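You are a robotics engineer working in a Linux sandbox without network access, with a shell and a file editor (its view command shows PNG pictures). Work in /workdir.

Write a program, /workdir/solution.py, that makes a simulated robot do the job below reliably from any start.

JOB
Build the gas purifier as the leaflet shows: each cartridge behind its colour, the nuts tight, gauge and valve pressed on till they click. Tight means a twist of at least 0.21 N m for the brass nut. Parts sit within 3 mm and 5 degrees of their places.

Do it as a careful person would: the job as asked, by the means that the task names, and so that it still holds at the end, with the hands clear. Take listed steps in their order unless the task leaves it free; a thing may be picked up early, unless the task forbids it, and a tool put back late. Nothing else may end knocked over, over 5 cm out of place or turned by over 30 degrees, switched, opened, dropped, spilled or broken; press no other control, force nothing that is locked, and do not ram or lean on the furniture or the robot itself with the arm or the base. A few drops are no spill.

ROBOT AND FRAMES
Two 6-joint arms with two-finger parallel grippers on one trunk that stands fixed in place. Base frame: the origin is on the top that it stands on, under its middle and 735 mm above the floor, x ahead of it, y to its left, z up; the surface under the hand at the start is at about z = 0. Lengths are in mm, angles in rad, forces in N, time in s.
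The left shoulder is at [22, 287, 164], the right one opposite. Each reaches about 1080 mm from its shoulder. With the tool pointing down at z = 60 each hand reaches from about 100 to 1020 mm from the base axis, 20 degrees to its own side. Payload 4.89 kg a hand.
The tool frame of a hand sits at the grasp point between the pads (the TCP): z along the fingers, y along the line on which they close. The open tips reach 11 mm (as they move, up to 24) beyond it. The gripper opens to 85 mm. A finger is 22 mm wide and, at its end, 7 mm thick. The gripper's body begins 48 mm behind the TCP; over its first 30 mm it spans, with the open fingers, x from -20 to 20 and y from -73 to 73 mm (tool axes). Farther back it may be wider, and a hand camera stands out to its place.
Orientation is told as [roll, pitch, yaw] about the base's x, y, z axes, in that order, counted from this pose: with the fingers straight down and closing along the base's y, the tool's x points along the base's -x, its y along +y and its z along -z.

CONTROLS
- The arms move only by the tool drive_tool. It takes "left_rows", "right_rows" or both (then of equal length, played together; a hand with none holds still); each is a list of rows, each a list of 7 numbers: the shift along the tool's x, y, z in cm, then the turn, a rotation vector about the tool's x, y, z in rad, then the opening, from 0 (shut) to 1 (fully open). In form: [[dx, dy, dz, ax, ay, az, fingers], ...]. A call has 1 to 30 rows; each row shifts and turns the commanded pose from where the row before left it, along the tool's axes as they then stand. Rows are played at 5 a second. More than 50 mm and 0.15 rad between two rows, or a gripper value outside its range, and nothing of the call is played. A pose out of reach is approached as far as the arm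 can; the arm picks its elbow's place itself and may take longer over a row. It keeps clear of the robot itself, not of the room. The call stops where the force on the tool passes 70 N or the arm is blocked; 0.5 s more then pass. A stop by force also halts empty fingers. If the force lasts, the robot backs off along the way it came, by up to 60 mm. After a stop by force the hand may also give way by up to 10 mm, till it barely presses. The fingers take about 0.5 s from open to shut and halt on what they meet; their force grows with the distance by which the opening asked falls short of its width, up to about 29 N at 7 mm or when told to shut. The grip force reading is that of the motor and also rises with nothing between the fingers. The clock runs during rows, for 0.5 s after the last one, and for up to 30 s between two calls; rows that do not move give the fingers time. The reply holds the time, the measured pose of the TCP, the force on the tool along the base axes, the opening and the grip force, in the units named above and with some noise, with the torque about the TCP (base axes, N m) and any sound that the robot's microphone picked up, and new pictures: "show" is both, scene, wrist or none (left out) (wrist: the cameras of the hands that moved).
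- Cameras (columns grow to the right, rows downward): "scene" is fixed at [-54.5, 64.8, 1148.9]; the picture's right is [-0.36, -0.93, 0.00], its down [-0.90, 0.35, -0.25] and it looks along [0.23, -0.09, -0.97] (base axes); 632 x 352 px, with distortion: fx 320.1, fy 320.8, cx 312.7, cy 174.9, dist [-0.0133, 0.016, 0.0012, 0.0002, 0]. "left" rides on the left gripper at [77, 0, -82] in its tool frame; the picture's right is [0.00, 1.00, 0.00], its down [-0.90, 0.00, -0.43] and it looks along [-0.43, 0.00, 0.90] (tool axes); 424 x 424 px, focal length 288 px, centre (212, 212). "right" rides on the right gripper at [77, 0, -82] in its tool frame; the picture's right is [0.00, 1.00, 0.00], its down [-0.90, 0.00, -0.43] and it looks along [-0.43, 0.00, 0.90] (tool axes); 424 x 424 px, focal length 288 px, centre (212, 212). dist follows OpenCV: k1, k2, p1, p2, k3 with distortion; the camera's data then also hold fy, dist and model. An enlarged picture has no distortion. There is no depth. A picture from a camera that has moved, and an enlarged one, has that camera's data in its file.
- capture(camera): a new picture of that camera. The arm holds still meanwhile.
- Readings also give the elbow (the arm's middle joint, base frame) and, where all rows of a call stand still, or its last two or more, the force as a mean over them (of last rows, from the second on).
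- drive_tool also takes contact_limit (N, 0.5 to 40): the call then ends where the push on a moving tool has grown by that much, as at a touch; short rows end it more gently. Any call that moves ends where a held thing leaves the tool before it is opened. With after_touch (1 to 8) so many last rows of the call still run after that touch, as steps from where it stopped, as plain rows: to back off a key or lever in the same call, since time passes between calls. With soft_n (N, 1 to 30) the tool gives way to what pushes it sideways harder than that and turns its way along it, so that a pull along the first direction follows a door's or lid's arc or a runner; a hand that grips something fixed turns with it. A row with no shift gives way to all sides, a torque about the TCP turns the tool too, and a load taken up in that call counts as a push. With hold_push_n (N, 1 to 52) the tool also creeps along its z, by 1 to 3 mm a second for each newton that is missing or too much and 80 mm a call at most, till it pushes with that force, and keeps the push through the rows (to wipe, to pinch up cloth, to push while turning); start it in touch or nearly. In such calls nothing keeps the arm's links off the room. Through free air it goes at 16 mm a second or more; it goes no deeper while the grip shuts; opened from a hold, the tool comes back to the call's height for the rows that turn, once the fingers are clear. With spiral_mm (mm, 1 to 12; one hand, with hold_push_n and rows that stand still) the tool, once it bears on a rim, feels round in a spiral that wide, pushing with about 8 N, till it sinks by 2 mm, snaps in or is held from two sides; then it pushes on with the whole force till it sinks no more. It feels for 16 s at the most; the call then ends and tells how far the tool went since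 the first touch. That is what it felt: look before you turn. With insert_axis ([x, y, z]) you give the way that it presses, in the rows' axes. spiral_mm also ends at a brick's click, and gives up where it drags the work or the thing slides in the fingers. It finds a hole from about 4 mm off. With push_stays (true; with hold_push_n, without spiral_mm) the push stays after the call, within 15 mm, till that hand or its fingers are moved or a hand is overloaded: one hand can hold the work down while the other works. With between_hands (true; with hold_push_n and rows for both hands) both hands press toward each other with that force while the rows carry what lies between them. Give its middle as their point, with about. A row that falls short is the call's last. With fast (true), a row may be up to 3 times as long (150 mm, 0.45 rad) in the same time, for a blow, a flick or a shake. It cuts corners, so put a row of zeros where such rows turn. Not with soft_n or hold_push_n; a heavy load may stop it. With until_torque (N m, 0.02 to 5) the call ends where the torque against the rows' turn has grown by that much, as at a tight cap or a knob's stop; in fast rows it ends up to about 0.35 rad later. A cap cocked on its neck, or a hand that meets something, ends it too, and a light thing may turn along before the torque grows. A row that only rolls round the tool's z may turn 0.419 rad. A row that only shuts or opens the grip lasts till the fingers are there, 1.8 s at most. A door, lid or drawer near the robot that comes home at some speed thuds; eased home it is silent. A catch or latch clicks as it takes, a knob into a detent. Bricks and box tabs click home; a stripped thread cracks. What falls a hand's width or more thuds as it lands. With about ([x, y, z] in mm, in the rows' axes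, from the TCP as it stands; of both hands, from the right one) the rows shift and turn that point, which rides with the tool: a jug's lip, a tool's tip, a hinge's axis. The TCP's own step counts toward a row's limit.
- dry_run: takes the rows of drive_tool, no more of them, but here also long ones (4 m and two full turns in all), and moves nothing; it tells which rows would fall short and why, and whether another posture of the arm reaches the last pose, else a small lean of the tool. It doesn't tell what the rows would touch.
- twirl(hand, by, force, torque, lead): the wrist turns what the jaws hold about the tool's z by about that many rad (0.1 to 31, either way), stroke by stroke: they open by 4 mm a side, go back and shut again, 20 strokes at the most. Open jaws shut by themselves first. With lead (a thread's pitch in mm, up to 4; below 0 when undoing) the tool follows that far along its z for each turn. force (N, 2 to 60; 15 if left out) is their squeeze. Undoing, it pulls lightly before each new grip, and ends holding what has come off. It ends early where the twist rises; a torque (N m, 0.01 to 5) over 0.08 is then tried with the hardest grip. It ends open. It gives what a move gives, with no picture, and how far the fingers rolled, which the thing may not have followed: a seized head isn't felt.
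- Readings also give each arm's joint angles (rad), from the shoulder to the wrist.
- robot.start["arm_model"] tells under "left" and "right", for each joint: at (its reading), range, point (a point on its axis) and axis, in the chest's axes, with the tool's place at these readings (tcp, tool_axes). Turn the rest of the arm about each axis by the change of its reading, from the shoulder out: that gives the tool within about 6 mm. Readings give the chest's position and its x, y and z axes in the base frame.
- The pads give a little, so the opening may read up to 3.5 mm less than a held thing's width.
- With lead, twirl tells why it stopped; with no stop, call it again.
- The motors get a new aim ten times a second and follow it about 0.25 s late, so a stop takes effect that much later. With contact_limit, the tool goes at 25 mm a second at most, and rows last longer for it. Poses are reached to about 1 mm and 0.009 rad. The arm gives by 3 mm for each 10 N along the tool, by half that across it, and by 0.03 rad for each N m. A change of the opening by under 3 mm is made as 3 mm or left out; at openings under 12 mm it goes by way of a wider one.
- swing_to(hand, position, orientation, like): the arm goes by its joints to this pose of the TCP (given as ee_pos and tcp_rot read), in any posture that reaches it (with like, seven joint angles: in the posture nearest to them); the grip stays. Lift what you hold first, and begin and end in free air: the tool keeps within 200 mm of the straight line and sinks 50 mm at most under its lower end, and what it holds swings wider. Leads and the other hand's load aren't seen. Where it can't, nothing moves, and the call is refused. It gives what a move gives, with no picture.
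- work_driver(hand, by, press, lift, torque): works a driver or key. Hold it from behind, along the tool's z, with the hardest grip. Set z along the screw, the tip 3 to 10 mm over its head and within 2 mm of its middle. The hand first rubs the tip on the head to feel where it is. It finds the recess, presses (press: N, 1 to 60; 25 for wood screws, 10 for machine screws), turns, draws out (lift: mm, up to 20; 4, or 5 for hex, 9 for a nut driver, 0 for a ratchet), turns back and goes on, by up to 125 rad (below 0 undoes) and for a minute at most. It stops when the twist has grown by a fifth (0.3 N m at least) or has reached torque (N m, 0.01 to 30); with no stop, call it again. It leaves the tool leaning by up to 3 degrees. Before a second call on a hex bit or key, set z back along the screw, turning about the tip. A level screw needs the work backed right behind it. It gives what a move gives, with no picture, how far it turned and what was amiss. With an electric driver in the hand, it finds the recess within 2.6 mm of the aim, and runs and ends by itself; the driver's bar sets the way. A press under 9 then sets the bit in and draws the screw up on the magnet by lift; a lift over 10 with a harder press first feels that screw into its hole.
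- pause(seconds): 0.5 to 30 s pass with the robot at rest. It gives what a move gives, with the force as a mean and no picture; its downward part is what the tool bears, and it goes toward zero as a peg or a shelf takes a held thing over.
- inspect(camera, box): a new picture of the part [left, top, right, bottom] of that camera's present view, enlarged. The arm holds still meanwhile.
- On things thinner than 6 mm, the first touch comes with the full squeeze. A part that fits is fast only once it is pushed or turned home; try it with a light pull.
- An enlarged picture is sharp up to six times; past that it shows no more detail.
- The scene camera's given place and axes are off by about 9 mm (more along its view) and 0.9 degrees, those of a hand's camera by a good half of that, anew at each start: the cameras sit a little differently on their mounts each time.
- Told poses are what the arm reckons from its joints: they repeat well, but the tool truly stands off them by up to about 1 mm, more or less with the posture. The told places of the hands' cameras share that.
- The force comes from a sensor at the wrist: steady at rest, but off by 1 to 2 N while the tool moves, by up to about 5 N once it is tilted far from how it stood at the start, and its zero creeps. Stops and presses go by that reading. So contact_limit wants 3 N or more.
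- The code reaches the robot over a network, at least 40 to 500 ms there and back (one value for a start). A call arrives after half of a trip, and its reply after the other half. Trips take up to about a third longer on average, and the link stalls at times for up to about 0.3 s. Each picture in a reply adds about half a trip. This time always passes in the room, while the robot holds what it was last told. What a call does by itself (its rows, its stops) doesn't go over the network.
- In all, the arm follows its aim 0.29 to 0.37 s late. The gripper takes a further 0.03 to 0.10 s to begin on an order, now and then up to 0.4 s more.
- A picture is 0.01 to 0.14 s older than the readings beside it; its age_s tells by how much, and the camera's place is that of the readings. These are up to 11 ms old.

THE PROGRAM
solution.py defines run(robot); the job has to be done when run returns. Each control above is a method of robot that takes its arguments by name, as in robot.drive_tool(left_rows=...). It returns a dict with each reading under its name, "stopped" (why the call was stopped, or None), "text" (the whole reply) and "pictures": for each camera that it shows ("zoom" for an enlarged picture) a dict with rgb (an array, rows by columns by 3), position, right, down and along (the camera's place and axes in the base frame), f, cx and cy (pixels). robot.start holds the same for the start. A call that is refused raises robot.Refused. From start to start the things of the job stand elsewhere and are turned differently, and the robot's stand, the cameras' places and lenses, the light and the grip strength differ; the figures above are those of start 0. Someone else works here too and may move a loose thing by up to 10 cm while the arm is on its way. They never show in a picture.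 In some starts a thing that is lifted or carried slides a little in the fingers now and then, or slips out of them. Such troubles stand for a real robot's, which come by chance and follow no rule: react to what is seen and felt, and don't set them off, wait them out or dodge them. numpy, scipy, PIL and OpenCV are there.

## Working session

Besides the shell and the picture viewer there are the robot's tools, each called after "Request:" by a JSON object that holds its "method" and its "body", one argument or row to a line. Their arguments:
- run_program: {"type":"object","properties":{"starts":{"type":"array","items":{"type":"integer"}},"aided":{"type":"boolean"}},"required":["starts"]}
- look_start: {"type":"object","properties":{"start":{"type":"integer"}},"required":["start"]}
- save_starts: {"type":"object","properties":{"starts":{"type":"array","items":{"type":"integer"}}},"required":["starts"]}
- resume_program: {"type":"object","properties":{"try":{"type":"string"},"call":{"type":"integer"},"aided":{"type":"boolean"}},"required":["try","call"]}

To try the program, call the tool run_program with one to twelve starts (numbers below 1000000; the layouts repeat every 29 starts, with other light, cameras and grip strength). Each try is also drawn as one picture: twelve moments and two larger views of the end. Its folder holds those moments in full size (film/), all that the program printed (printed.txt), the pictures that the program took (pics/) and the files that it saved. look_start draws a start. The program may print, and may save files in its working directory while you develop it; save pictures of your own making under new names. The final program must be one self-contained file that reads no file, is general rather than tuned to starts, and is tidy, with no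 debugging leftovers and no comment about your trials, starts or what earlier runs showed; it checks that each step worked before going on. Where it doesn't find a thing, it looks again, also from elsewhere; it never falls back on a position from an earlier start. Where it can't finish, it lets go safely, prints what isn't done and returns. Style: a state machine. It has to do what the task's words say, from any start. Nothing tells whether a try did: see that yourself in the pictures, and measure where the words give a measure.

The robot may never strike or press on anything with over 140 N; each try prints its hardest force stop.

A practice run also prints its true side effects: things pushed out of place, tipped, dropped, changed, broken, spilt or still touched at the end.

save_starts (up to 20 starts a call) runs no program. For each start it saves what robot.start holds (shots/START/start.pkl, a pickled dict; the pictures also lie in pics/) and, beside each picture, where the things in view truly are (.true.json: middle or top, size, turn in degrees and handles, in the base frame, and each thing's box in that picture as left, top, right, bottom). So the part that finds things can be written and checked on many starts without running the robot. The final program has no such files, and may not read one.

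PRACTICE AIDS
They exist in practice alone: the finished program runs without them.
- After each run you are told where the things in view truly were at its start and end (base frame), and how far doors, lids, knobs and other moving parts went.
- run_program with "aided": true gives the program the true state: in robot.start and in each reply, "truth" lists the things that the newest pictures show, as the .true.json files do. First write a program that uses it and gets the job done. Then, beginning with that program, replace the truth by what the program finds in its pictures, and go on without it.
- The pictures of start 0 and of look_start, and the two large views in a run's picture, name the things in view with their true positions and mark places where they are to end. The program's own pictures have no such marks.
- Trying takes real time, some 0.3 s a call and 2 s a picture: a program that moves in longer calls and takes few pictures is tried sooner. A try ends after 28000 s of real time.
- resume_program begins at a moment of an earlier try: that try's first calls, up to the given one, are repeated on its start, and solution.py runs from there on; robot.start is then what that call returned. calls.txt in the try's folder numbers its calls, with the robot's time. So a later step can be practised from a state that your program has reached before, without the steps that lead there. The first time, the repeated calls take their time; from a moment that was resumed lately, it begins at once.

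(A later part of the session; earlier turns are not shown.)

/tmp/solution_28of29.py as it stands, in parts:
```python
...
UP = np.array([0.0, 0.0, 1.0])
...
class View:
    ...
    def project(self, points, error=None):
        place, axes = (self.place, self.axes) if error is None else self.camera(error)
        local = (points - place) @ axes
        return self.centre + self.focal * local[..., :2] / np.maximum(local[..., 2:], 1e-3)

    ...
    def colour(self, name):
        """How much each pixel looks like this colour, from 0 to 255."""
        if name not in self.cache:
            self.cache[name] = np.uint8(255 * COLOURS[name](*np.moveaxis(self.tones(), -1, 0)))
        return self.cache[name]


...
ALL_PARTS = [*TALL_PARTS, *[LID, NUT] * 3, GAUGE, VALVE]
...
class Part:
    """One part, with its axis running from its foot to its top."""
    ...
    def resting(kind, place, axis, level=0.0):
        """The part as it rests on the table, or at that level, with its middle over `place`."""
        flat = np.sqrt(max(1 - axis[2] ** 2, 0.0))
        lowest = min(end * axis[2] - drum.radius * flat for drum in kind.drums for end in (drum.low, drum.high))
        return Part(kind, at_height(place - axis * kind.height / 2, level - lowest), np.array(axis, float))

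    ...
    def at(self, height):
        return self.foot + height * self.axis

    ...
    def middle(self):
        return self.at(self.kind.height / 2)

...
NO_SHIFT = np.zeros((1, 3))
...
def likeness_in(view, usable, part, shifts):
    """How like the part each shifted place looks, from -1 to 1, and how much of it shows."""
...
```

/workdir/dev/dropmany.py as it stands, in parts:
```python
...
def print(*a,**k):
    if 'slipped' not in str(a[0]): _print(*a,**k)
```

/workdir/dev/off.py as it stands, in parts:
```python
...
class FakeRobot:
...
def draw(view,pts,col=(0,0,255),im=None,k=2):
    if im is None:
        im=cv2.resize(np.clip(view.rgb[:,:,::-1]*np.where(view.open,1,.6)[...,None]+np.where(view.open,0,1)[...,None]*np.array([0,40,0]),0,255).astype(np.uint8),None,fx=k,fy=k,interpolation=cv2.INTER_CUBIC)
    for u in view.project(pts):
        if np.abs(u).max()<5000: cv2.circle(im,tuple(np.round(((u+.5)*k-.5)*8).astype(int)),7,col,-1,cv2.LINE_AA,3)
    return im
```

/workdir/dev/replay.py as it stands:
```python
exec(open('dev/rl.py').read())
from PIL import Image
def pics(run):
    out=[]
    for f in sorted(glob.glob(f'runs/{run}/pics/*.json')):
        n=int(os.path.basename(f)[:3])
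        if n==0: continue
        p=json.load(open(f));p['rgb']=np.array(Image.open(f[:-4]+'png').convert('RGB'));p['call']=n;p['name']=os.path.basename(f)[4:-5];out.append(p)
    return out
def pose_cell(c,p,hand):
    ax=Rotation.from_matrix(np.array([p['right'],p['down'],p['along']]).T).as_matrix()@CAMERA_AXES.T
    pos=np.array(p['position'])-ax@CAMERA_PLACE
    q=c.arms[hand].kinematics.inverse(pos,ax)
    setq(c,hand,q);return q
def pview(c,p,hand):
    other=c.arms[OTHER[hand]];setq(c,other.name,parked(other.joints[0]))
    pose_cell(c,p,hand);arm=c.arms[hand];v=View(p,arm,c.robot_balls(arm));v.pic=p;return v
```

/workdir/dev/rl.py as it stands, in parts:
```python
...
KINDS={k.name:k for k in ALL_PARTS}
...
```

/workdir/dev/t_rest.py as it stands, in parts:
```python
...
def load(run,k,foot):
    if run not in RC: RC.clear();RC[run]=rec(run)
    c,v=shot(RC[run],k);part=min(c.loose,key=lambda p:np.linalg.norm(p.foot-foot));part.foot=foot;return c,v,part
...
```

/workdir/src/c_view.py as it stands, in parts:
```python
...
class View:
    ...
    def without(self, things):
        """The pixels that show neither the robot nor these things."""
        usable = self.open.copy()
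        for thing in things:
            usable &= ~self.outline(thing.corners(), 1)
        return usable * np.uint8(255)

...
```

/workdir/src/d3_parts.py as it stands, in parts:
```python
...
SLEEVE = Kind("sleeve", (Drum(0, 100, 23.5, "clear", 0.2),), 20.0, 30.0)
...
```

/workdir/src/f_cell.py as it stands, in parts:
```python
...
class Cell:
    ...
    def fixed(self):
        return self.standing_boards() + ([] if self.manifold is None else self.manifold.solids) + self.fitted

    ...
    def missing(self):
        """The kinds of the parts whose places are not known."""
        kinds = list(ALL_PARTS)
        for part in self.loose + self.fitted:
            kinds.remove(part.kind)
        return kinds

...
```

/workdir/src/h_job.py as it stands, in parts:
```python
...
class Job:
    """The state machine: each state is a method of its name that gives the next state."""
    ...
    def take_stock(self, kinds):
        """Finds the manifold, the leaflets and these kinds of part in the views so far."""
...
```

```bash
cd /workdir && sed -n 230,330p runs/050_start443/calls.txt | awk '{printf "%s:%s:%s  ",$1,$2,substr($4,1,3)} END{print ""}' | fold -w 220; ls runs/050_start443/pics/*.png | head -130 | xargs -n1 basename | tr '\n' ' '
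```

```text
230:632.6:dri  231:632.7:cap  232:634.9:dri  233:635.0:ins  234:640.7:dri  235:640.8:ins  236:648.2:dri  237:648.4:cap  238:657.8:dri  239:660.7:dri  240:665.9:dri  241:666.0:cap  242:672.0:dri  243:672.0:cap  244:674.9:
dri  245:675.0:cap  246:679.5:dri  247:679.6:cap  248:685.3:dri  249:685.4:cap  250:694.7:dri  251:697.4:dri  252:697.5:cap  253:704.3:dri  254:704.4:cap  255:711.6:dri  256:711.7:cap  257:718.6:dri  258:718.7:cap  259:7
28.0:dri  260:729.1:dri  261:729.1:cap  262:734.8:dri  263:741.6:dri  264:746.9:dri  265:747.0:cap  266:757.3:dri  267:760.6:dri  268:760.7:cap  269:767.9:dri  270:768.0:cap  271:775.3:dri  272:775.4:cap  273:780.7:dri  
274:780.8:cap  275:783.9:dri  276:784.0:cap  277:788.1:dri  278:788.2:ins  279:793.0:dri  280:793.1:ins  281:797.4:dri  282:797.5:ins  283:799.1:dri  284:799.1:ins  285:803.1:dri  286:803.2:ins  287:808.0:dri  288:808.1:
ins  289:815.2:dri  290:816.1:dri  291:816.2:cap  292:820.4:dri  293:820.5:ins  294:825.0:dri  295:825.0:ins  296:831.7:dri  297:837.1:dri  298:837.2:ins  299:844.1:dri  300:845.2:dri  301:845.3:ins  302:852.4:dri  303:8
54.9:dri  304:855.0:ins  305:856.8:dri  306:856.9:ins  307:864.0:dri  308:866.7:dri  309:866.8:ins  310:873.7:dri  311:874.6:dri  312:874.7:ins  313:876.0:dri  314:876.1:ins  315:878.4:dri  316:878.5:ins  317:883.1:dri  
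318:887.3:dri  319:887.4:ins  320:891.9:dri  321:892.0:ins  322:896.9:dri  323:897.0:ins  324:900.2:dri  325:900.3:ins  326:902.8:dri  327:902.9:ins  328:910.0:dri  329:912.9:dri  330:913.0:ins  
000_left.png 000_right.png 000_scene.png 002_left.png 004_left.png 007_left.png 010_right.png 013_right.png 015_right.png 019_right.png 021_right.png 023_right.png 026_right.png 028_right.png 030_right.png 033_right.png 037_left.png 039_left.png 042_left.png 044_left.png 046_left.png 051_right.png 053_right.png 056_zoom.png 058_zoom.png 061_right.png 063_right.png 066_right.png 068_zoom.png 071_zoom.png 073_zoom.png 077_right.png 107_right.png 111_right.png 115_right.png 118_right.png 120_right.png 122_right.png 125_zoom.png 127_zoom.png 129_zoom.png 132_right.png 134_zoom.png 136_zoom.png 139_right.png 142_right.png 145_right.png 147_right.png 151_right.png 153_right.png 157_right.png 160_right.png 163_right.png 165_right.png 167_right.png 171_right.png 173_right.png 176_right.png 180_right.png 183_right.png 187_right.png 192_right.png 195_right.png 198_left.png 200_left.png 202_left.png 205_right.png 207_right.png 209_right.png 213_right.png 215_right.png 217_right.png 219_right.png 221_right.png 223_right.png 225_right.png 229_left.png 231_left.png 233_left.png 235_left.png 237_left.png 241_right.png 243_right.png 245_right.png 247_right.png 249_right.png 251_right.png 255_right.png 257_right.png 259_right.png 262_right.png 265_right.png 268_right.png 270_zoom.png 273_zoom.png 275_right.png 279_right.png 281_right.png 284_right.png 286_right.png 288_right.png 291_right.png 293_right.png 296_right.png 298_right.png 301_right.png 305_right.png 309_right.png 311_right.png 313_right.png 315_right.png 317_right.png 319_zoom.png 321_zoom.png 324_zoom.png 326_zoom.png 328_zoom.png 330_zoom.png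 333_right.png 335_zoom.png 337_zoom.png 340_zoom.png 344_zoom.png 347_zoom.png 349_zoom.png 352_zoom.png 355_zoom.png 357_zoom.png 359_zoom.png 362_zoom.png 
```

```bash
cd /workdir && python3 - <<'E'
import glob,cv2,numpy as np,os
fs=sorted(glob.glob('runs/050_start443/pics/*.png'))
def m(sel,out,n=6,s=300):
    ims=[]
    for f in fs:
        k=int(os.path.basename(f)[:3])
        if sel(k):
            im=cv2.resize(cv2.imread(f),(s,s)); cv2.putText(im,os.path.basename(f)[:-4],(4,16),0,0.55,(0,0,255),2); ims.append(im)
    while len(ims)%n: ims.append(np.zeros_like(ims[0]))
    cv2.imwrite(out,np.vstack([np.hstack(ims[i:i+n]) for i in range(0,len(ims),n)]))
m(lambda k:50<=k<=77 or 125<=k<=136 or 268<=k<=273 or 317<=k<=340,'/tmp/m443.png')
E
cat > /tmp/t443.py <<'E'
exec(open('dev/replay.py').read())
P=pics('050_start443')
for lo,hi in ((1,46),(205,237)):
    j=Job(FakeRobot(8));c=j.cell
    j.views=[pview(c,p,p['name']) for p in P if lo<=p['call']<=hi]
    j.take_stock(ALL_PARTS)
    print('missing',[k.name for k in c.missing()])
    for p in c.loose: print('  ',p.kind.name,p.middle.round(),p.axis.round(1))
    print([(b.__dict__) for b in c.boards])
E
python3 /tmp/t443.py; python3 - <<'E'
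import json,glob
seen=set()
for f in glob.glob('/workdir/shots/8/pics/*.true.json'):
    T=json.load(open(f))
    T=T if isinstance(T,list) else T.get('things',T)
    for t in T:
        k=(t['name'],tuple(t.get('centre',t.get('top',[]))))
        if k not in seen: seen.add(k);print(k)
E
```

```text
missing ['drying cartridge', 'oxygen cartridge']
   brass nut [ 379. -328.    8.] [0. 0. 1.]
   brass nut [ 251. -345.    8.] [0. 0. 1.]
   lid [ 522. -291.   10.] [0. 0. 1.]
   lid [ 169. -551.   10.] [0. 0. 1.]
   sleeve [341.  72.  50.] [0. 0. 1.]
   relief valve [ 372. -430.   20.] [0. 0. 1.]
   brass nut [ 121. -291.    8.] [0. 0. 1.]
   lid [134. -71.  10.] [0. 0. 1.]
   gauge [ 416. -267.   18.] [0. 0. 1.]
   sleeve [110.  93.  50.] [0. 0. 1.]
   carbon cartridge [170.   6.  42.] [0. 0. 1.]
   sleeve [270. 351.  50.] [0. 0. 1.]
[{'place': array([479.44056491,   3.69284415,   0.        ]), 'yaw': np.float64(0.07729436984829138), 'half_width': 214.0}]
missing ['drying cartridge', 'oxygen cartridge']
   lid [ 169. -551.   10.] [0. 0. 1.]
   brass nut [ 379. -328.    8.] [0. 0. 1.]
   sleeve [341.  70.  50.] [0. 0. 1.]
   lid [ 521. -290.   10.] [0. 0. 1.]
   brass nut [ 120. -291.    8.] [0. 0. 1.]
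   relief valve [ 372. -430.   20.] [0. 0. 1.]
   brass nut [ 250. -345.    8.] [0. 0. 1.]
   carbon cartridge [170.   4.  42.] [0. 0. 1.]
   lid [135. -71.  10.] [0. 0. 1.]
   sleeve [112.  94.  50.] [0. 0. 1.]
   gauge [ 416. -266.   18.] [0. 0. 1.]
   sleeve [270. 350.  50.] [0. 0. 1.]
[{'place': array([479.10342274,   1.26631047,   0.        ]), 'yaw': np.float64(0.07278082352568516), 'half_width': 214.0}]
('drying cartridge', (268.0, 171.0, 42.0))
('column sleeve', (343.0, 70.0, 50.0))
('column lid', (525.0, -289.0, 11.0))
('oxygen cartridge', (228.0, 268.0, 42.0))
('column sleeve', (113.0, 93.0, 50.0))
('column lid', (135.0, -72.0, 11.0))
('carbon cartridge', (172.0, 4.0, 42.0))
('column sleeve', (269.0, 350.0, 50.0))
('brass nut', (252.0, -345.0, 9.0))
('brass nut', (380.0, -327.0, 9.0))
('pressure gauge', (420.0, -267.0, 18.0))
('relief valve', (373.0, -429.0, 20.0))
('purifier leaflet', (573.0, 10.0, 133.0))
('pellet case', (620.0, -520.0, 9.0))
('brown sample box lid flap', (704.0, -570.0, 2.0))
('brown sample box right lid wing', (792.0, -475.0, 2.0))
```

View /tmp/m443.png

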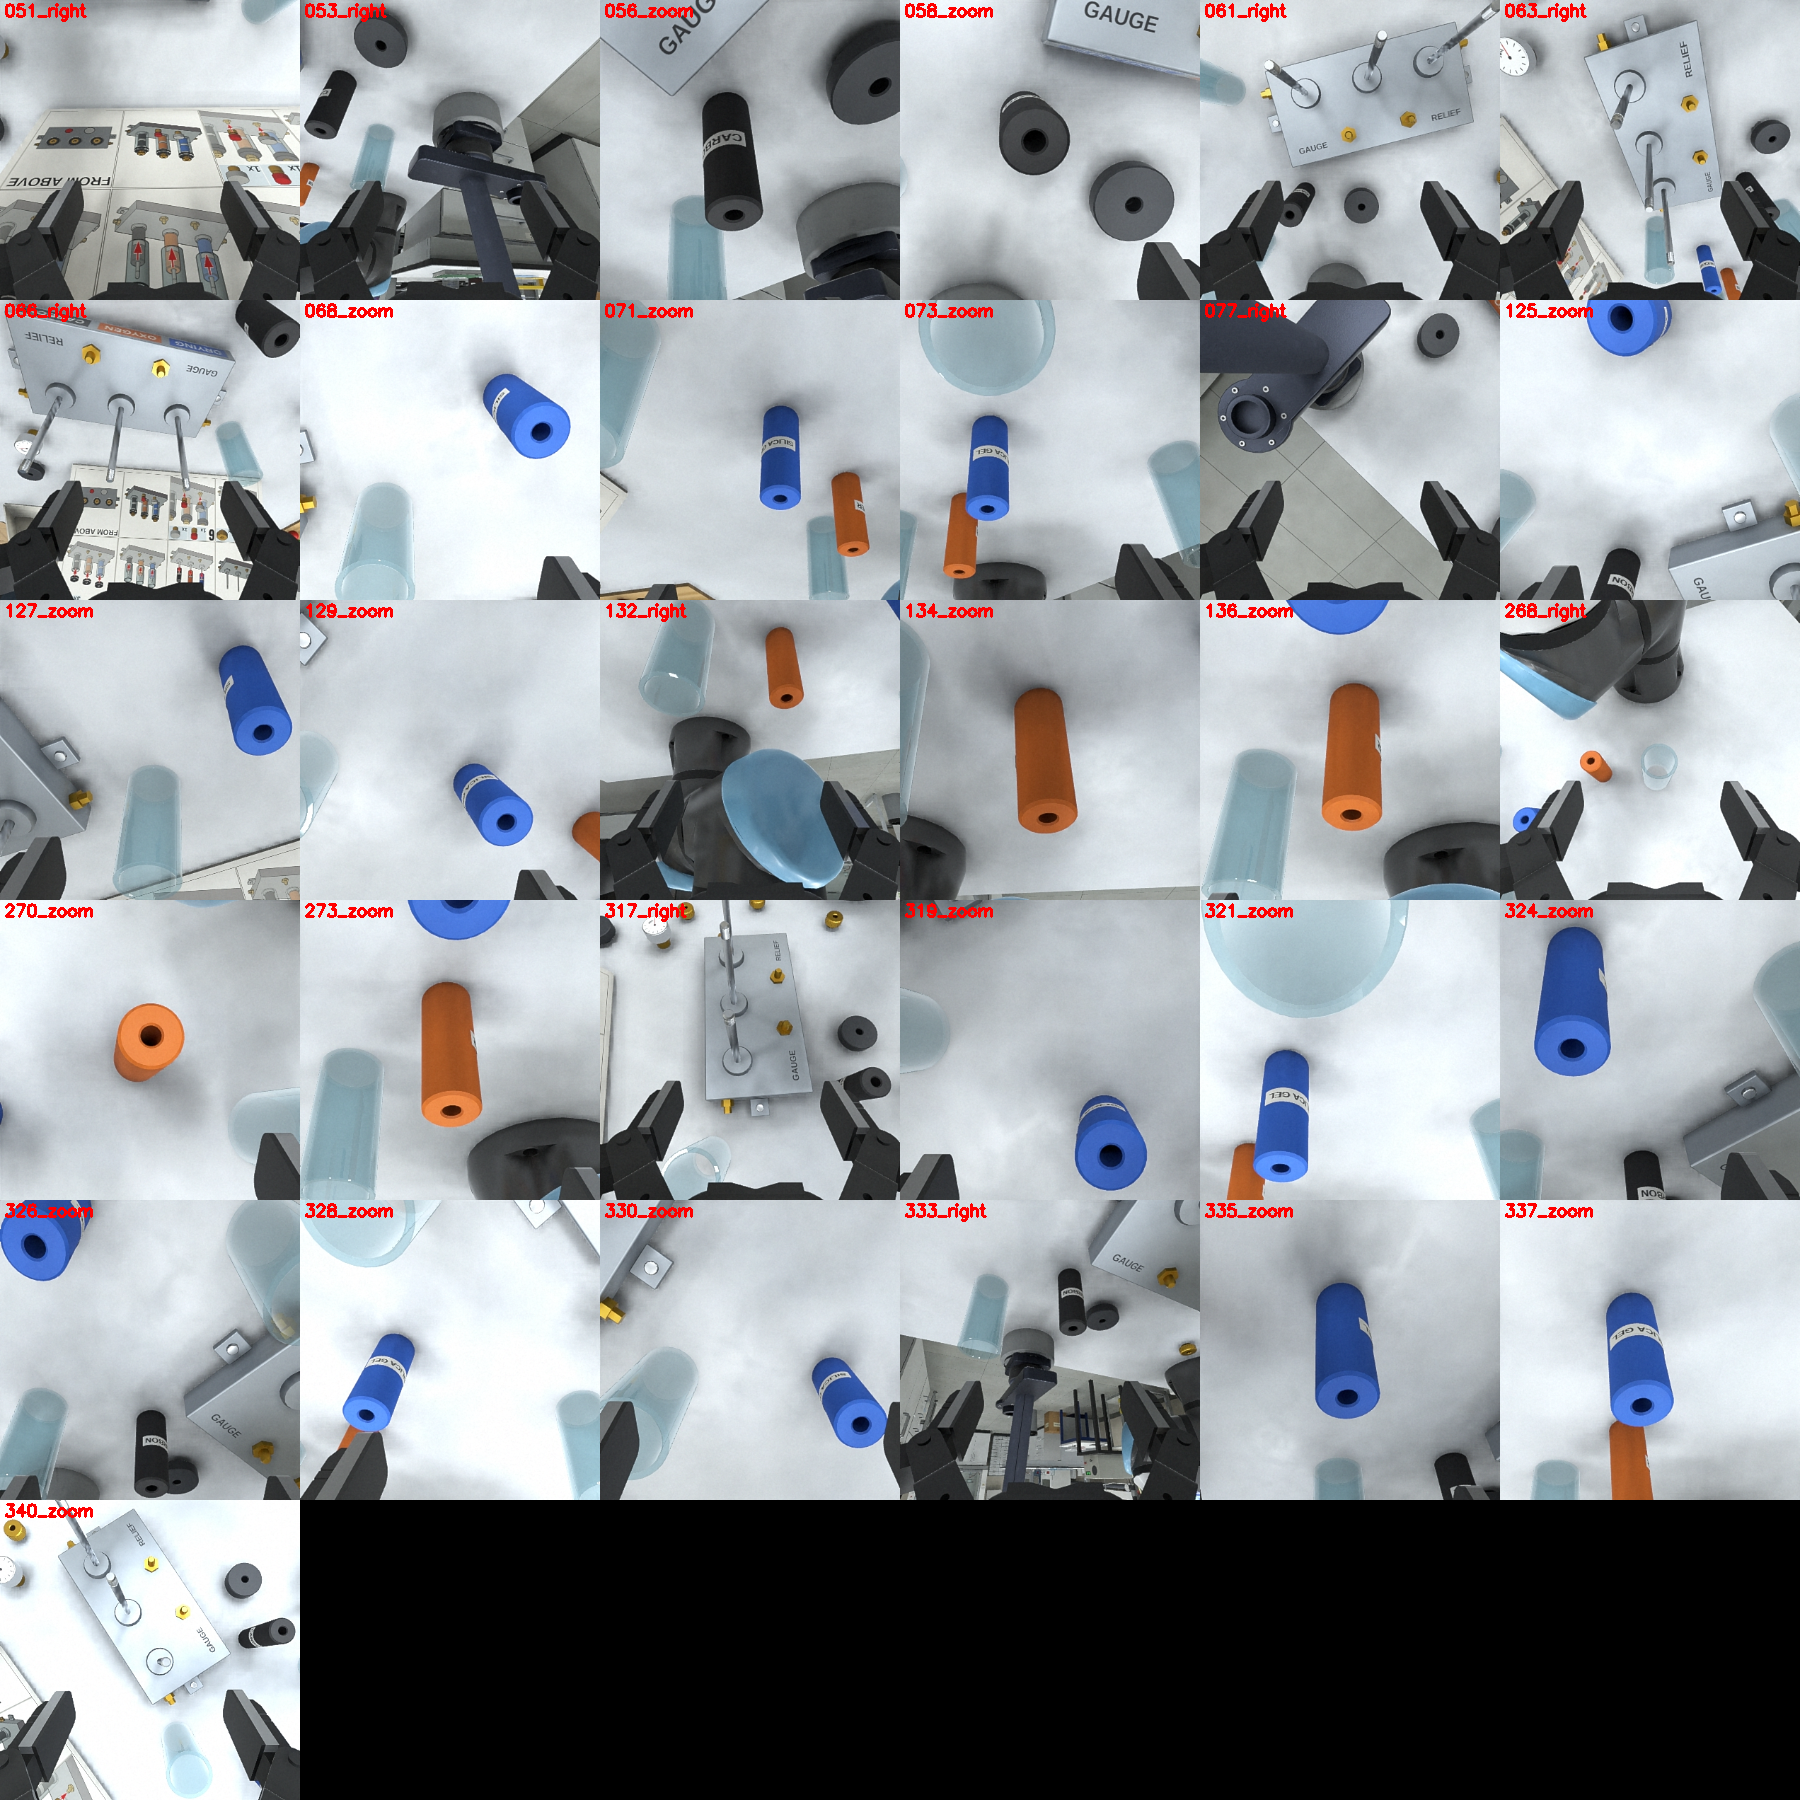

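```bash
cd /workdir && cat src/c_view.py | head -150; cat > /tmp/t443.py <<'E'
exec(open('dev/replay.py').read())
P=pics('050_start443')
j=Job(FakeRobot(8));c=j.cell
j.views=[pview(c,p,p['name']) for p in P if 1<=p['call']<=46]
j.take_stock(ALL_PARTS)
ims=[]
T=[Part.resting(KINDS['drying cartridge'],np.array([268,171,42.]),UP),Part.resting(KINDS['oxygen cartridge'],np.array([228,268,42.]),UP)]
for v in j.views:
    print(v.pic['call'],[np.round(likeness_in(v,v.without(c.fixed()),t,NO_SHIFT),2).ravel() for t in T])
    im=draw(v,np.array([t.at(85) for t in T]),k=0.85);cv2.putText(im,str(v.pic['call']),(4,16),0,0.55,(0,0,255),2);ims.append(im)
while len(ims)%5: ims.append(np.zeros_like(ims[0]))
cv2.imwrite('/tmp/m443.png',np.vstack([np.hstack(ims[i:i+5]) for i in range(0,len(ims),5)]))
E
python3 /tmp/t443.py
```

```text
# ---------------------------------------------------------------- pictures

LIGHTER = np.array([1.0, 1.0, 1.0]) / 3
YELLOWER = np.array([0.5, 0.5, -1.0])
ANY_STEP = np.zeros(3)


def step_up(value, low, high):
    return np.clip((value - low) / (high - low), 0, 1)


class View:
    """One picture of a hand's camera, with the robot's own parts masked out."""

    def __init__(self, picture, arm, robot_balls):
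        self.arm = arm
        self.rgb = np.asarray(picture["rgb"], np.uint8)
        self.size = np.array(self.rgb.shape[1::-1])
        self.focal = float(picture["f"])
        self.centre = np.array([picture["cx"], picture["cy"]]) - 0.5
        told_axes = np.array([picture["right"], picture["down"], picture["along"]], float).T
        self.told_axes = Rotation.from_matrix(told_axes).as_matrix()
        self.tool_place, self.tool_axes = arm.position, self.told_axes @ CAMERA_AXES.T
        self.told_place = self.tool_place + self.tool_axes @ CAMERA_PLACE
        self.robot_balls = robot_balls
        self.refresh()

    def refresh(self):
        """Takes up the arm's latest estimate of how the camera sits on its mount."""
        self.place, self.axes = self.camera(self.arm.mount_error)
        self.open = ~self.cover(self.robot_balls)
        self.cache = {}

    def camera(self, error):
        return self.told_place + self.told_axes @ error[:3], self.told_axes @ turn(error[3:])

    def project(self, points, error=None):
        place, axes = (self.place, self.axes) if error is None else self.camera(error)
        local = (points - place) @ axes
        return self.centre + self.focal * local[..., :2] / np.maximum(local[..., 2:], 1e-3)

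    def rays(self, pixels):
        flat = (np.asarray(pixels, float) - self.centre) / self.focal
        return np.concatenate([flat, np.ones(flat.shape[:-1] + (1,))], -1) @ self.axes.T

    def on_level(self, pixels, z):
        rays = self.rays(pixels)
        return self.place + rays * (z - self.place[2]) / np.minimum(rays[..., 2:], -1e-3)

    def pixel_size(self, point):
        return float((point - self.place) @ self.axes[:, 2]) / self.focal

    def cover(self, balls):
        """The pixels that these balls hide, where they stand over the table."""
        small = 4
        columns, rows = np.meshgrid(*[(np.arange(n // small) + 0.5) * small - 0.5 for n in self.size])
        rays = unit(self.rays(np.stack([columns, rows], -1))).astype(np.float32)
        offsets = balls[:, :3] - self.place
        squares = dot(offsets, offsets) - balls[:, 3] ** 2
        along, squares = rays @ offsets[squares > 25].T.astype(np.float32), squares[squares > 25].astype(np.float32)
        entry = along - np.sqrt(np.maximum(along ** 2 - squares, 0))
        hit = ((along > np.sqrt(squares)) & (entry * rays[..., 2:] > -self.place[2])).any(-1)
        return cv2.resize(hit.astype(np.float32), tuple(self.size)) > 0.2

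    def outline(self, points, grow=0):
        """The pixels inside the convex outline of these points."""
        mask = np.zeros(self.rgb.shape[:2], np.uint8)
        pixels = np.clip(self.project(points), -3e4, 3e4)[(points - self.place) @ self.axes[:, 2] > 5]
        if len(pixels) > 2:
            hull = np.round(cv2.convexHull(pixels.astype(np.float32)) * 16).astype(np.int32)
            cv2.fillConvexPoly(mask, hull, 1, cv2.LINE_8, 4)
            if grow:
                cv2.polylines(mask, [hull], True, 1, int(2 * grow + 1), cv2.LINE_8, 4)
        return mask > 0

    def without(self, things):
        """The pixels that show neither the robot nor these things."""
        usable = self.open.copy()
        for thing in things:
            usable &= ~self.outline(thing.corners(), 1)
        return usable * np.uint8(255)

    def sample(self, image, pixels):
        """The image's values at these pixels, with masks and bytes as shares of one; zero outside it."""
        flat = np.clip(pixels, -1e4, 1e4).reshape(-1, pixels.shape[-2], 2).astype(np.float32)
        image = image * np.uint8(255) if image.dtype == bool else image
        values = cv2.remap(image, flat, None, cv2.INTER_LINEAR).reshape(pixels.shape[:-1] + image.shape[2:])
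        return values / np.float32(255) if image.dtype == np.uint8 else values

    def tones(self):
        """The picture with the table's own colour, light and vignetting divided out."""
        if "tones" not in self.cache:
            rgb = self.rgb.astype(np.float32) + 2
            small = cv2.resize(rgb, None, fx=0.25, fy=0.25, interpolation=cv2.INTER_AREA)
            usable = cv2.resize(self.open.astype(np.float32), small.shape[1::-1]) > 0.99
            light = small.mean(2)
            bright = usable & (light >= np.percentile(light[usable], 65)) if usable.sum() > 50 else light > 0
            white = np.median(small[bright], 0)
            tint = small / white / (small / white).mean(2, keepdims=True)
            plain = usable & (np.abs(tint - 1).max(2) < 0.035)
            table = np.broadcast_to(white, small.shape)
            for share in (0.62, 0.85, 0.9):
                weight = (plain & (light > share * table.mean(2))).astype(np.float32)[..., None]
                total = cv2.GaussianBlur(small * weight, (0, 0), 9) + 0.01 * white
                table = total / (cv2.GaussianBlur(weight, (0, 0), 9)[..., None] + 0.01)
            table = cv2.resize(table.astype(np.float32), tuple(self.size))
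            self.cache["tones"] = cv2.GaussianBlur(rgb, (0, 0), 0.8) / table
        return self.cache["tones"]

    def colour(self, name):
        """How much each pixel looks like this colour, from 0 to 255."""
        if name not in self.cache:
            self.cache[name] = np.uint8(255 * COLOURS[name](*np.moveaxis(self.tones(), -1, 0)))
        return self.cache[name]


def redness(r, g, b):
    """0 for yellow, 1 for pure red."""
    return (r - g) / np.maximum(r - b, 0.03)


def warmth(r, b):
    return (r - b) / (r + 0.1)


def greyness(r, g, b):
    return step_up((np.maximum(np.maximum(r, g), b) - np.minimum(np.minimum(r, g), b)) / (g + 0.1), 0.16, 0.08)


def cyan(r, g, b):
    return step_up(((g + b) / 2 - r) / (g + 0.1), 0.012, 0.05)


COLOURS = {
    "brass": lambda r, g, b: step_up(warmth(r, b), 0.15, 0.35) * step_up(redness(r, g, b), 0.58, 0.45),
    "orange": lambda r, g, b: (step_up(warmth(r, b), 0.25, 0.45) * step_up(redness(r, g, b), 0.45, 0.56)
                               * step_up(redness(r, g, b), 0.88, 0.76)),
    "red": lambda r, g, b: step_up(warmth(r, b), 0.22, 0.4) * step_up(redness(r, g, b), 0.8, 0.92),
    "blue": lambda r, g, b: step_up((b - (r + g) / 2) / (b + 0.1), 0.2, 0.36),
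    "black": lambda r, g, b: step_up(np.maximum(np.maximum(r, g), b), 0.68, 0.5) * step_up(abs(r - b), 0.18, 0.1),
    "clear": lambda r, g, b: cyan(r, g, b) * step_up(g, 0.3, 0.45) * step_up(abs(b - g) / (g + 0.1), 0.2, 0.12),
    "dial": lambda r, g, b: step_up(g, 1.03, 1.09) * greyness(r, g, b),
    "steel": lambda r, g, b: step_up(g, 0.88, 0.78) * step_up(g, 0.3, 0.5) * greyness(r, g, b),
    "table": lambda r, g, b: (step_up(g, 0.45, 0.65) * step_up(g, 1.1, 1.04) * greyness(r, g, b)
                              * (1 - cyan(r, g, b))),
}


2 [array([-0.08,  0.55]), array([0.18, 0.58])]
4 [array([-0.12,  0.49]), array([0.1 , 0.48])]
7 [array([0.55, 0.22]), array([0.54, 0.03])]
10 [array([0., 0.]), array([0., 0.])]
13 [array([0.71, 0.02]), array([-1.,  0.])]
15 [array([0.54, 0.38]), array([0.7 , 0.36])]
19 [array([0.49, 0.07]), array([-1.,  0.])]
21 [array([-1.,  0.]), array([-1.,  0.])]
23 [array([0.67, 0.47]), array([0.79, 0.47])]
26 [array([0.71, 0.45]), array([-1.,  0.])]
28 [array([-1.,  0.]), array([-1.,  0.])]
30 [array([0.72, 0.45]), array([0.64, 0.44])]
33 [array([0.54, 0.19]), array([0.5 , 0.01])]
37 [array([-0.04,  0.49]), array([0.43, 0.48])]
39 [array([0.08, 0.54]), array([0.18, 0.57])]
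42 [array([0.66, 0.52]), array([0.66, 0.06])]
44 [array([0.18, 0.48]), array([0.41, 0.48])]
46 [array([0.41, 0.46]), array([0.36, 0.46])]
```

View /tmp/m443.png

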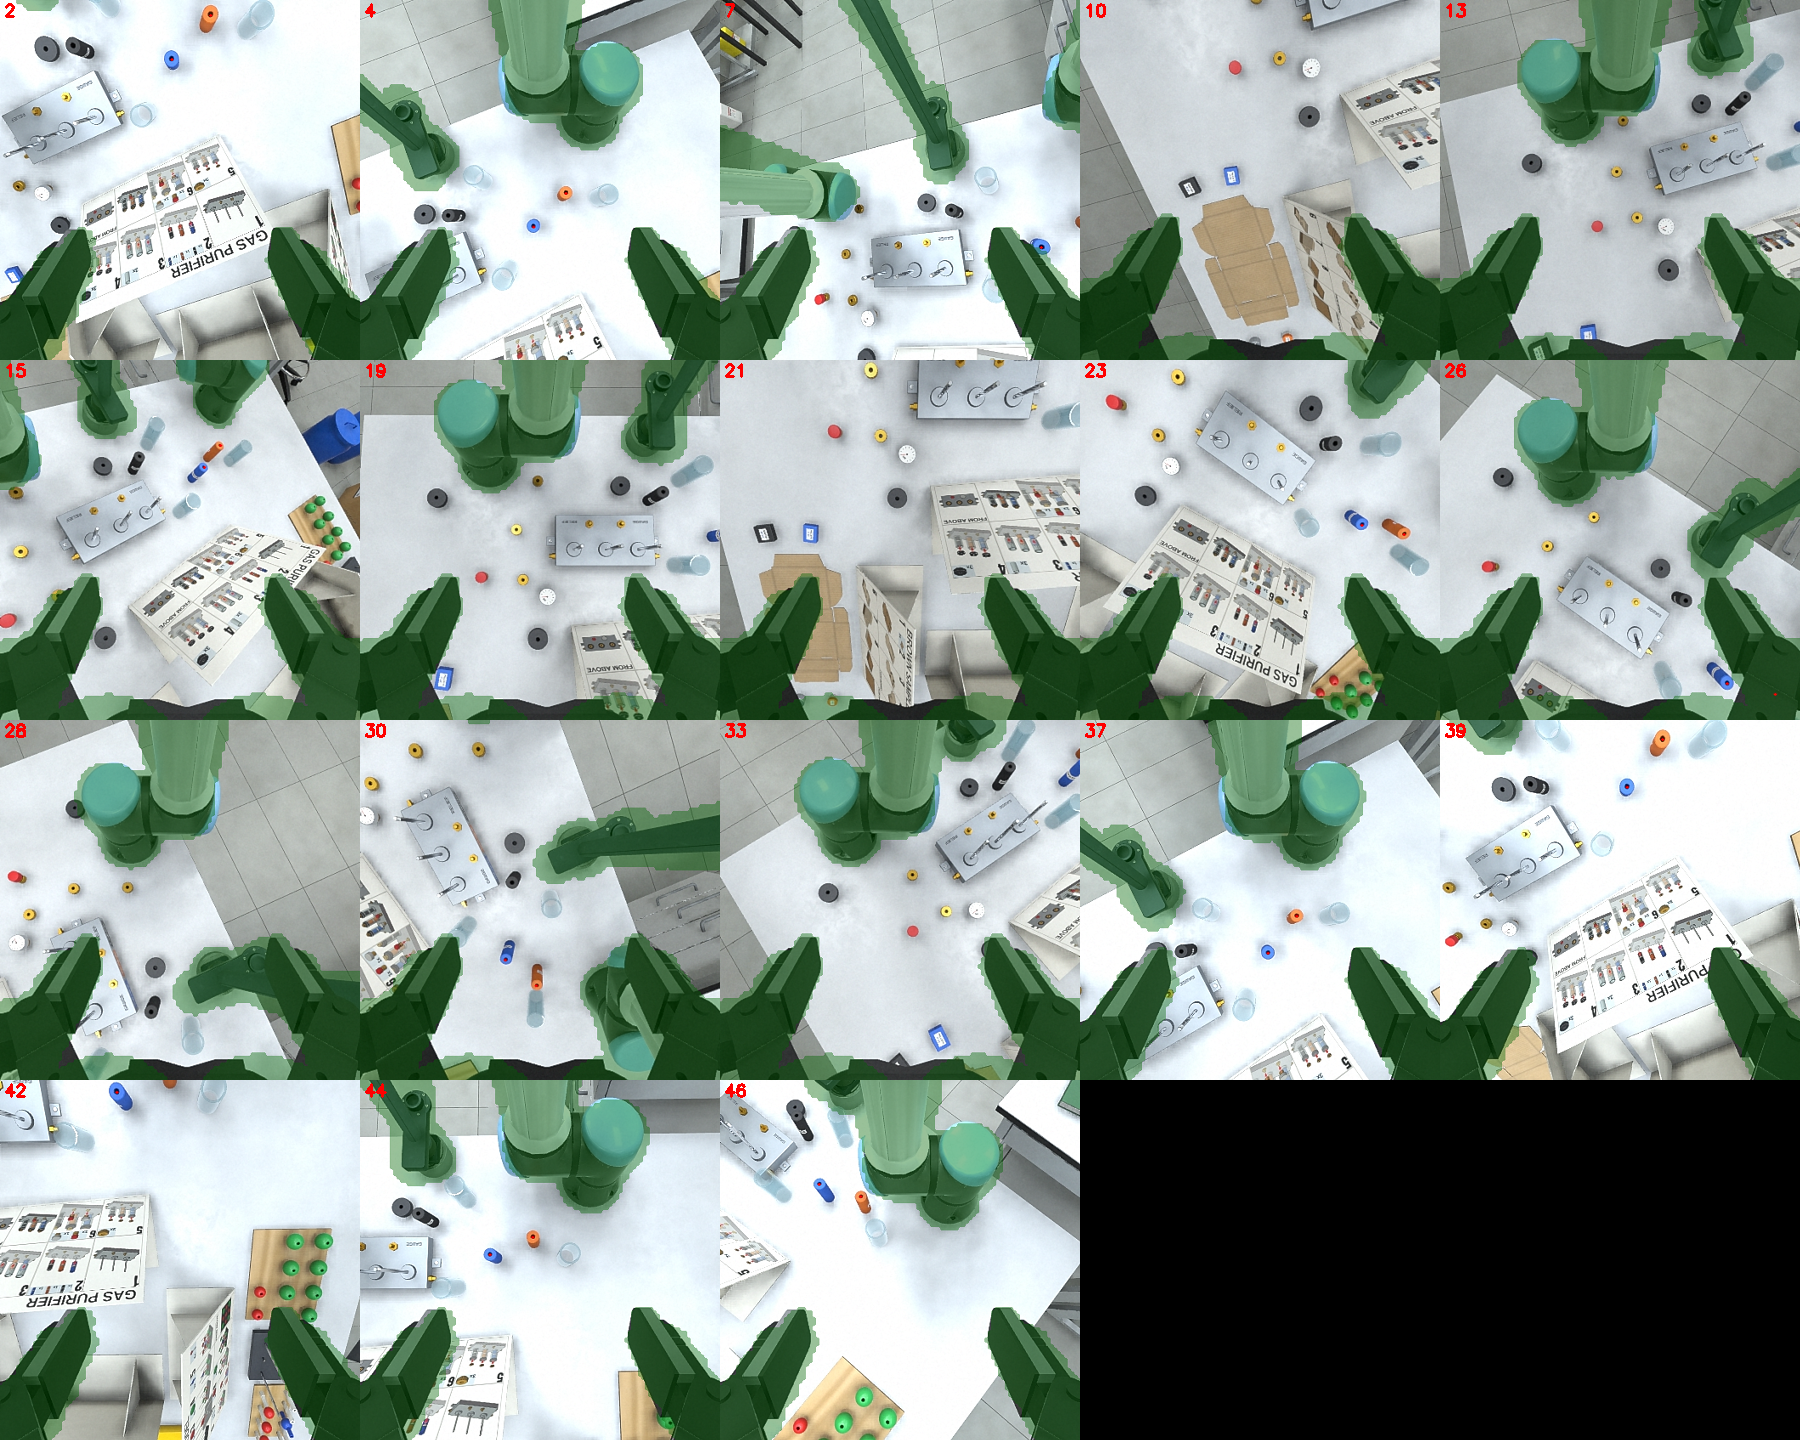

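```bash
cd /workdir && cat > /tmp/t443b.py <<'E'
exec(open('dev/replay.py').read())
P=pics('050_start443')
j=Job(FakeRobot(8));c=j.cell
j.views=[pview(c,p,p['name']) for p in P if 1<=p['call']<=46]
j.take_stock([SLEEVE])
T=[Part.resting(KINDS['drying cartridge'],np.array([268,171,42.]),UP),Part.resting(KINDS['oxygen cartridge'],np.array([228,268,42.]),UP)]
rows=[]
for v in j.views:
    if v.pic['call'] not in (2,4,44,23): continue
    row=[]
    for t,name in zip(T,('blue','orange')):
        u=v.project(t.middle).astype(int);s=(slice(max(u[1]-25,0),max(u[1]-25,0)+50),slice(u[0]-25,u[0]+25))
        for im in (v.rgb[...,::-1],np.dstack([v.colour(name)]*3),np.dstack([v.colour('table')]*3)):
            row.append(cv2.resize(np.ascontiguousarray(im[s]),(300,300),interpolation=cv2.INTER_NEAREST))
        print(v.pic['call'],name,v.rgb[u[1],u[0]-18:u[0]+19:3].tolist())
    rows.append(np.hstack(row))
    print((v.rgb.max(2)>=253).mean(),(v.rgb.min(2)>=250).mean())
cv2.imwrite('/tmp/m443.png',np.vstack(rows))
E
python3 /tmp/t443b.py; sed -n 1,140p src/d3_parts.py
```

```text
2 blue [[252, 255, 255], [242, 254, 255], [230, 241, 252], [166, 192, 247], [100, 157, 255], [108, 161, 255], [102, 150, 240], [99, 158, 255], [106, 160, 255], [210, 227, 255], [208, 218, 230], [211, 222, 233], [219, 230, 240]]
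2 orange [[213, 224, 235], [197, 208, 217], [190, 201, 210], [207, 179, 172], [178, 99, 55], [195, 100, 40], [255, 153, 81], [255, 157, 84], [255, 157, 84], [204, 132, 93], [216, 223, 232], [209, 221, 229], [213, 224, 233]]
0.43656550373798503 0.25365454788180847
4 blue [[255, 255, 255], [245, 255, 253], [232, 243, 252], [230, 250, 255], [98, 157, 255], [56, 99, 181], [0, 0, 34], [104, 157, 255], [93, 143, 241], [195, 206, 220], [197, 207, 218], [212, 221, 230], [217, 229, 239]]
4 orange [[230, 242, 255], [220, 229, 241], [204, 213, 224], [196, 198, 208], [170, 99, 66], [255, 156, 91], [255, 161, 90], [240, 153, 94], [254, 156, 87], [227, 150, 103], [207, 214, 221], [208, 216, 223], [217, 228, 237]]
0.42001713243147026 0.21739831790672837
23 blue [[203, 209, 216], [194, 203, 209], [191, 199, 215], [43, 63, 114], [173, 182, 205], [45, 78, 154], [44, 78, 157], [36, 77, 163], [79, 129, 229], [93, 144, 247], [88, 128, 214], [219, 230, 255], [209, 216, 220]]
23 orange [[203, 211, 216], [188, 193, 198], [183, 164, 158], [135, 75, 47], [162, 87, 45], [163, 85, 41], [162, 83, 38], [161, 84, 36], [164, 81, 32], [202, 112, 53], [237, 144, 84], [219, 141, 98], [236, 215, 208]]
0.003815859736561054 0.0017855553577785688
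44 blue [[255, 255, 255], [252, 254, 254], [250, 255, 255], [95, 148, 247], [109, 162, 255], [56, 99, 180], [91, 149, 255], [80, 129, 235], [48, 81, 165], [47, 74, 146], [196, 207, 221], [201, 212, 223], [210, 220, 231]]
44 orange [[210, 222, 231], [203, 213, 221], [197, 206, 215], [194, 203, 209], [229, 153, 111], [245, 139, 75], [244, 141, 82], [244, 139, 78], [201, 114, 62], [181, 177, 179], [180, 190, 198], [189, 199, 207], [200, 211, 218]]
0.3723967604129583 0.1766698558205767


# ---------------------------------------------------------------- the parts

@dataclass(frozen=True)
class Drum:
    """A cylinder on a part's axis, from `low` to `high` over the part's foot."""
    low: float
    high: float
    radius: float
    colour: str
    bevel: float = 1.0
    face: str = ""


@dataclass(frozen=True)
class Kind:
    """A part's shape from its foot up, with its widest drum last.

    `seat` is the height of its foot when fitted; `pitches` are the slopes of its axis at which it can lie."""
    name: str
    drums: tuple
    bore: float
    seat: float
    pitches: tuple = (0.0,)

    @property
    def height(self):
        return self.drums[-1].high

    @property
    def radius(self):
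        return self.drums[-1].radius

    @property
    def ends_alike(self):
        return len(self.drums) == 1

    @property
    def band(self):
        """The stretch of its length by which it is gripped."""
        return np.linspace(max(self.drums[-1].low, self.height - 30), self.height, 15)

    @property
    def marker(self):
        """The drum by whose colour it is found when it is not upright: the widest that is not bare steel."""
        return next(drum for drum in self.drums[::-1] if drum.colour != "steel")


CARTRIDGES = {colour: Kind(f"{name} cartridge", (Drum(0, 84, 15, colour),), 4.9, 38.0)
              for name, colour in zip(("drying", "oxygen", "carbon"), LABEL_COLOURS)}
SLEEVE = Kind("sleeve", (Drum(0, 100, 23.5, "clear", 0.2),), 20.0, 30.0)
LID = Kind("lid", (Drum(0, 7, 19.5, "black", 2.5), Drum(7, 21, 25, "black")), 5.0, 123.0)
NUT = Kind("brass nut", (Drum(0, 5, 9, "brass"), Drum(5, 17, 14, "brass")), 5.0, 144.0, (0.0, 0.75))
GAUGE = Kind("gauge", (Drum(0, 17.5, 11.5, "brass"), Drum(17.5, 36, 20, "steel", 1.0, "dial")), 0.0, 35.0,
             (0.0, 0.41))
VALVE = Kind("relief valve", (Drum(0, 17, 11.5, "brass"), Drum(17, 24, 9, "brass"), Drum(24, 40, 14, "red")),
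             0.0, 35.0, (0.1,))
FASTENERS = (NUT, GAUGE, VALVE)
TALL_PARTS = [*CARTRIDGES.values(), *[SLEEVE] * 3]
ALL_PARTS = [*TALL_PARTS, *[LID, NUT] * 3, GAUGE, VALVE]


@dataclass(eq=False)
class Part:
    """One part, with its axis running from its foot to its top."""
    kind: Kind
    foot: np.ndarray
    axis: np.ndarray

    @staticmethod
    def resting(kind, place, axis, level=0.0):
        """The part as it rests on the table, or at that level, with its middle over `place`."""
        flat = np.sqrt(max(1 - axis[2] ** 2, 0.0))
        lowest = min(end * axis[2] - drum.radius * flat for drum in kind.drums for end in (drum.low, drum.high))
        return Part(kind, at_height(place - axis * kind.height / 2, level - lowest), np.array(axis, float))

    def settled(self):
        """The part on the table, in the way of resting that is nearest to how it stands."""
        pitch = min((*self.kind.pitches, np.pi / 2, -np.pi / 2), key=lambda slope: abs(slope - self.pitch))
        return Part.resting(self.kind, self.middle, np.cos(pitch) * heading(self.yaw) + np.sin(pitch) * UP)

    def reversed(self):
        return Part(self.kind, self.at(self.kind.height), -self.axis)

    def at(self, height):
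        return self.foot + height * self.axis

    @property
    def mark(self):
        return self.at((self.kind.marker.low + self.kind.marker.high) / 2)

    def out_of(self, place, axes):
        """The part, given in the frame with this place and these axes, in the base frame."""
        return Part(self.kind, place + axes @ self.foot, axes @ self.axis)

    def into(self, place, axes):
        return Part(self.kind, (self.foot - place) @ axes, self.axis @ axes)

    @property
    def middle(self):
        return self.at(self.kind.height / 2)

    @property
    def yaw(self):
        return np.arctan2(self.axis[1], self.axis[0])

    @property
    def pitch(self):
        return np.arctan2(self.axis[2], np.hypot(*self.axis[:2]))

    @property
    def upright(self):
        return self.axis[2] > 0.99

    @property
    def lying(self):
        return abs(self.axis[2]) <= 0.99

    @property
    def on_table(self):
        return np.linalg.norm(self.foot - self.settled().foot) < 3

    def distance(self, p):
        along = (p - self.middle) @ self.axis
        side = np.sqrt(np.maximum(dot(p - self.middle, p - self.middle) - along ** 2, 0)) - self.kind.radius
        return corner_distance(side, np.abs(along) - self.kind.height / 2)

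    def corners(self):
        angles = np.arange(16) * np.pi / 8
        ring = self.kind.radius * np.column_stack([np.cos(angles), np.sin(angles)]) @ across(self.axis)
        return np.vstack([self.foot + ring, self.at(self.kind.height) + ring])

    def balls(self):
        radius, height = self.kind.radius, self.kind.height
        inset = min(radius / 2, height / 2)
        return balls_along(self.at(inset), self.at(height - inset), np.hypot(radius, inset), 2 + int(height / 25))

    def colours_along(self, eye, rays):
        """The colour that each ray from the eye meets on the part, or '' if it misses."""
```

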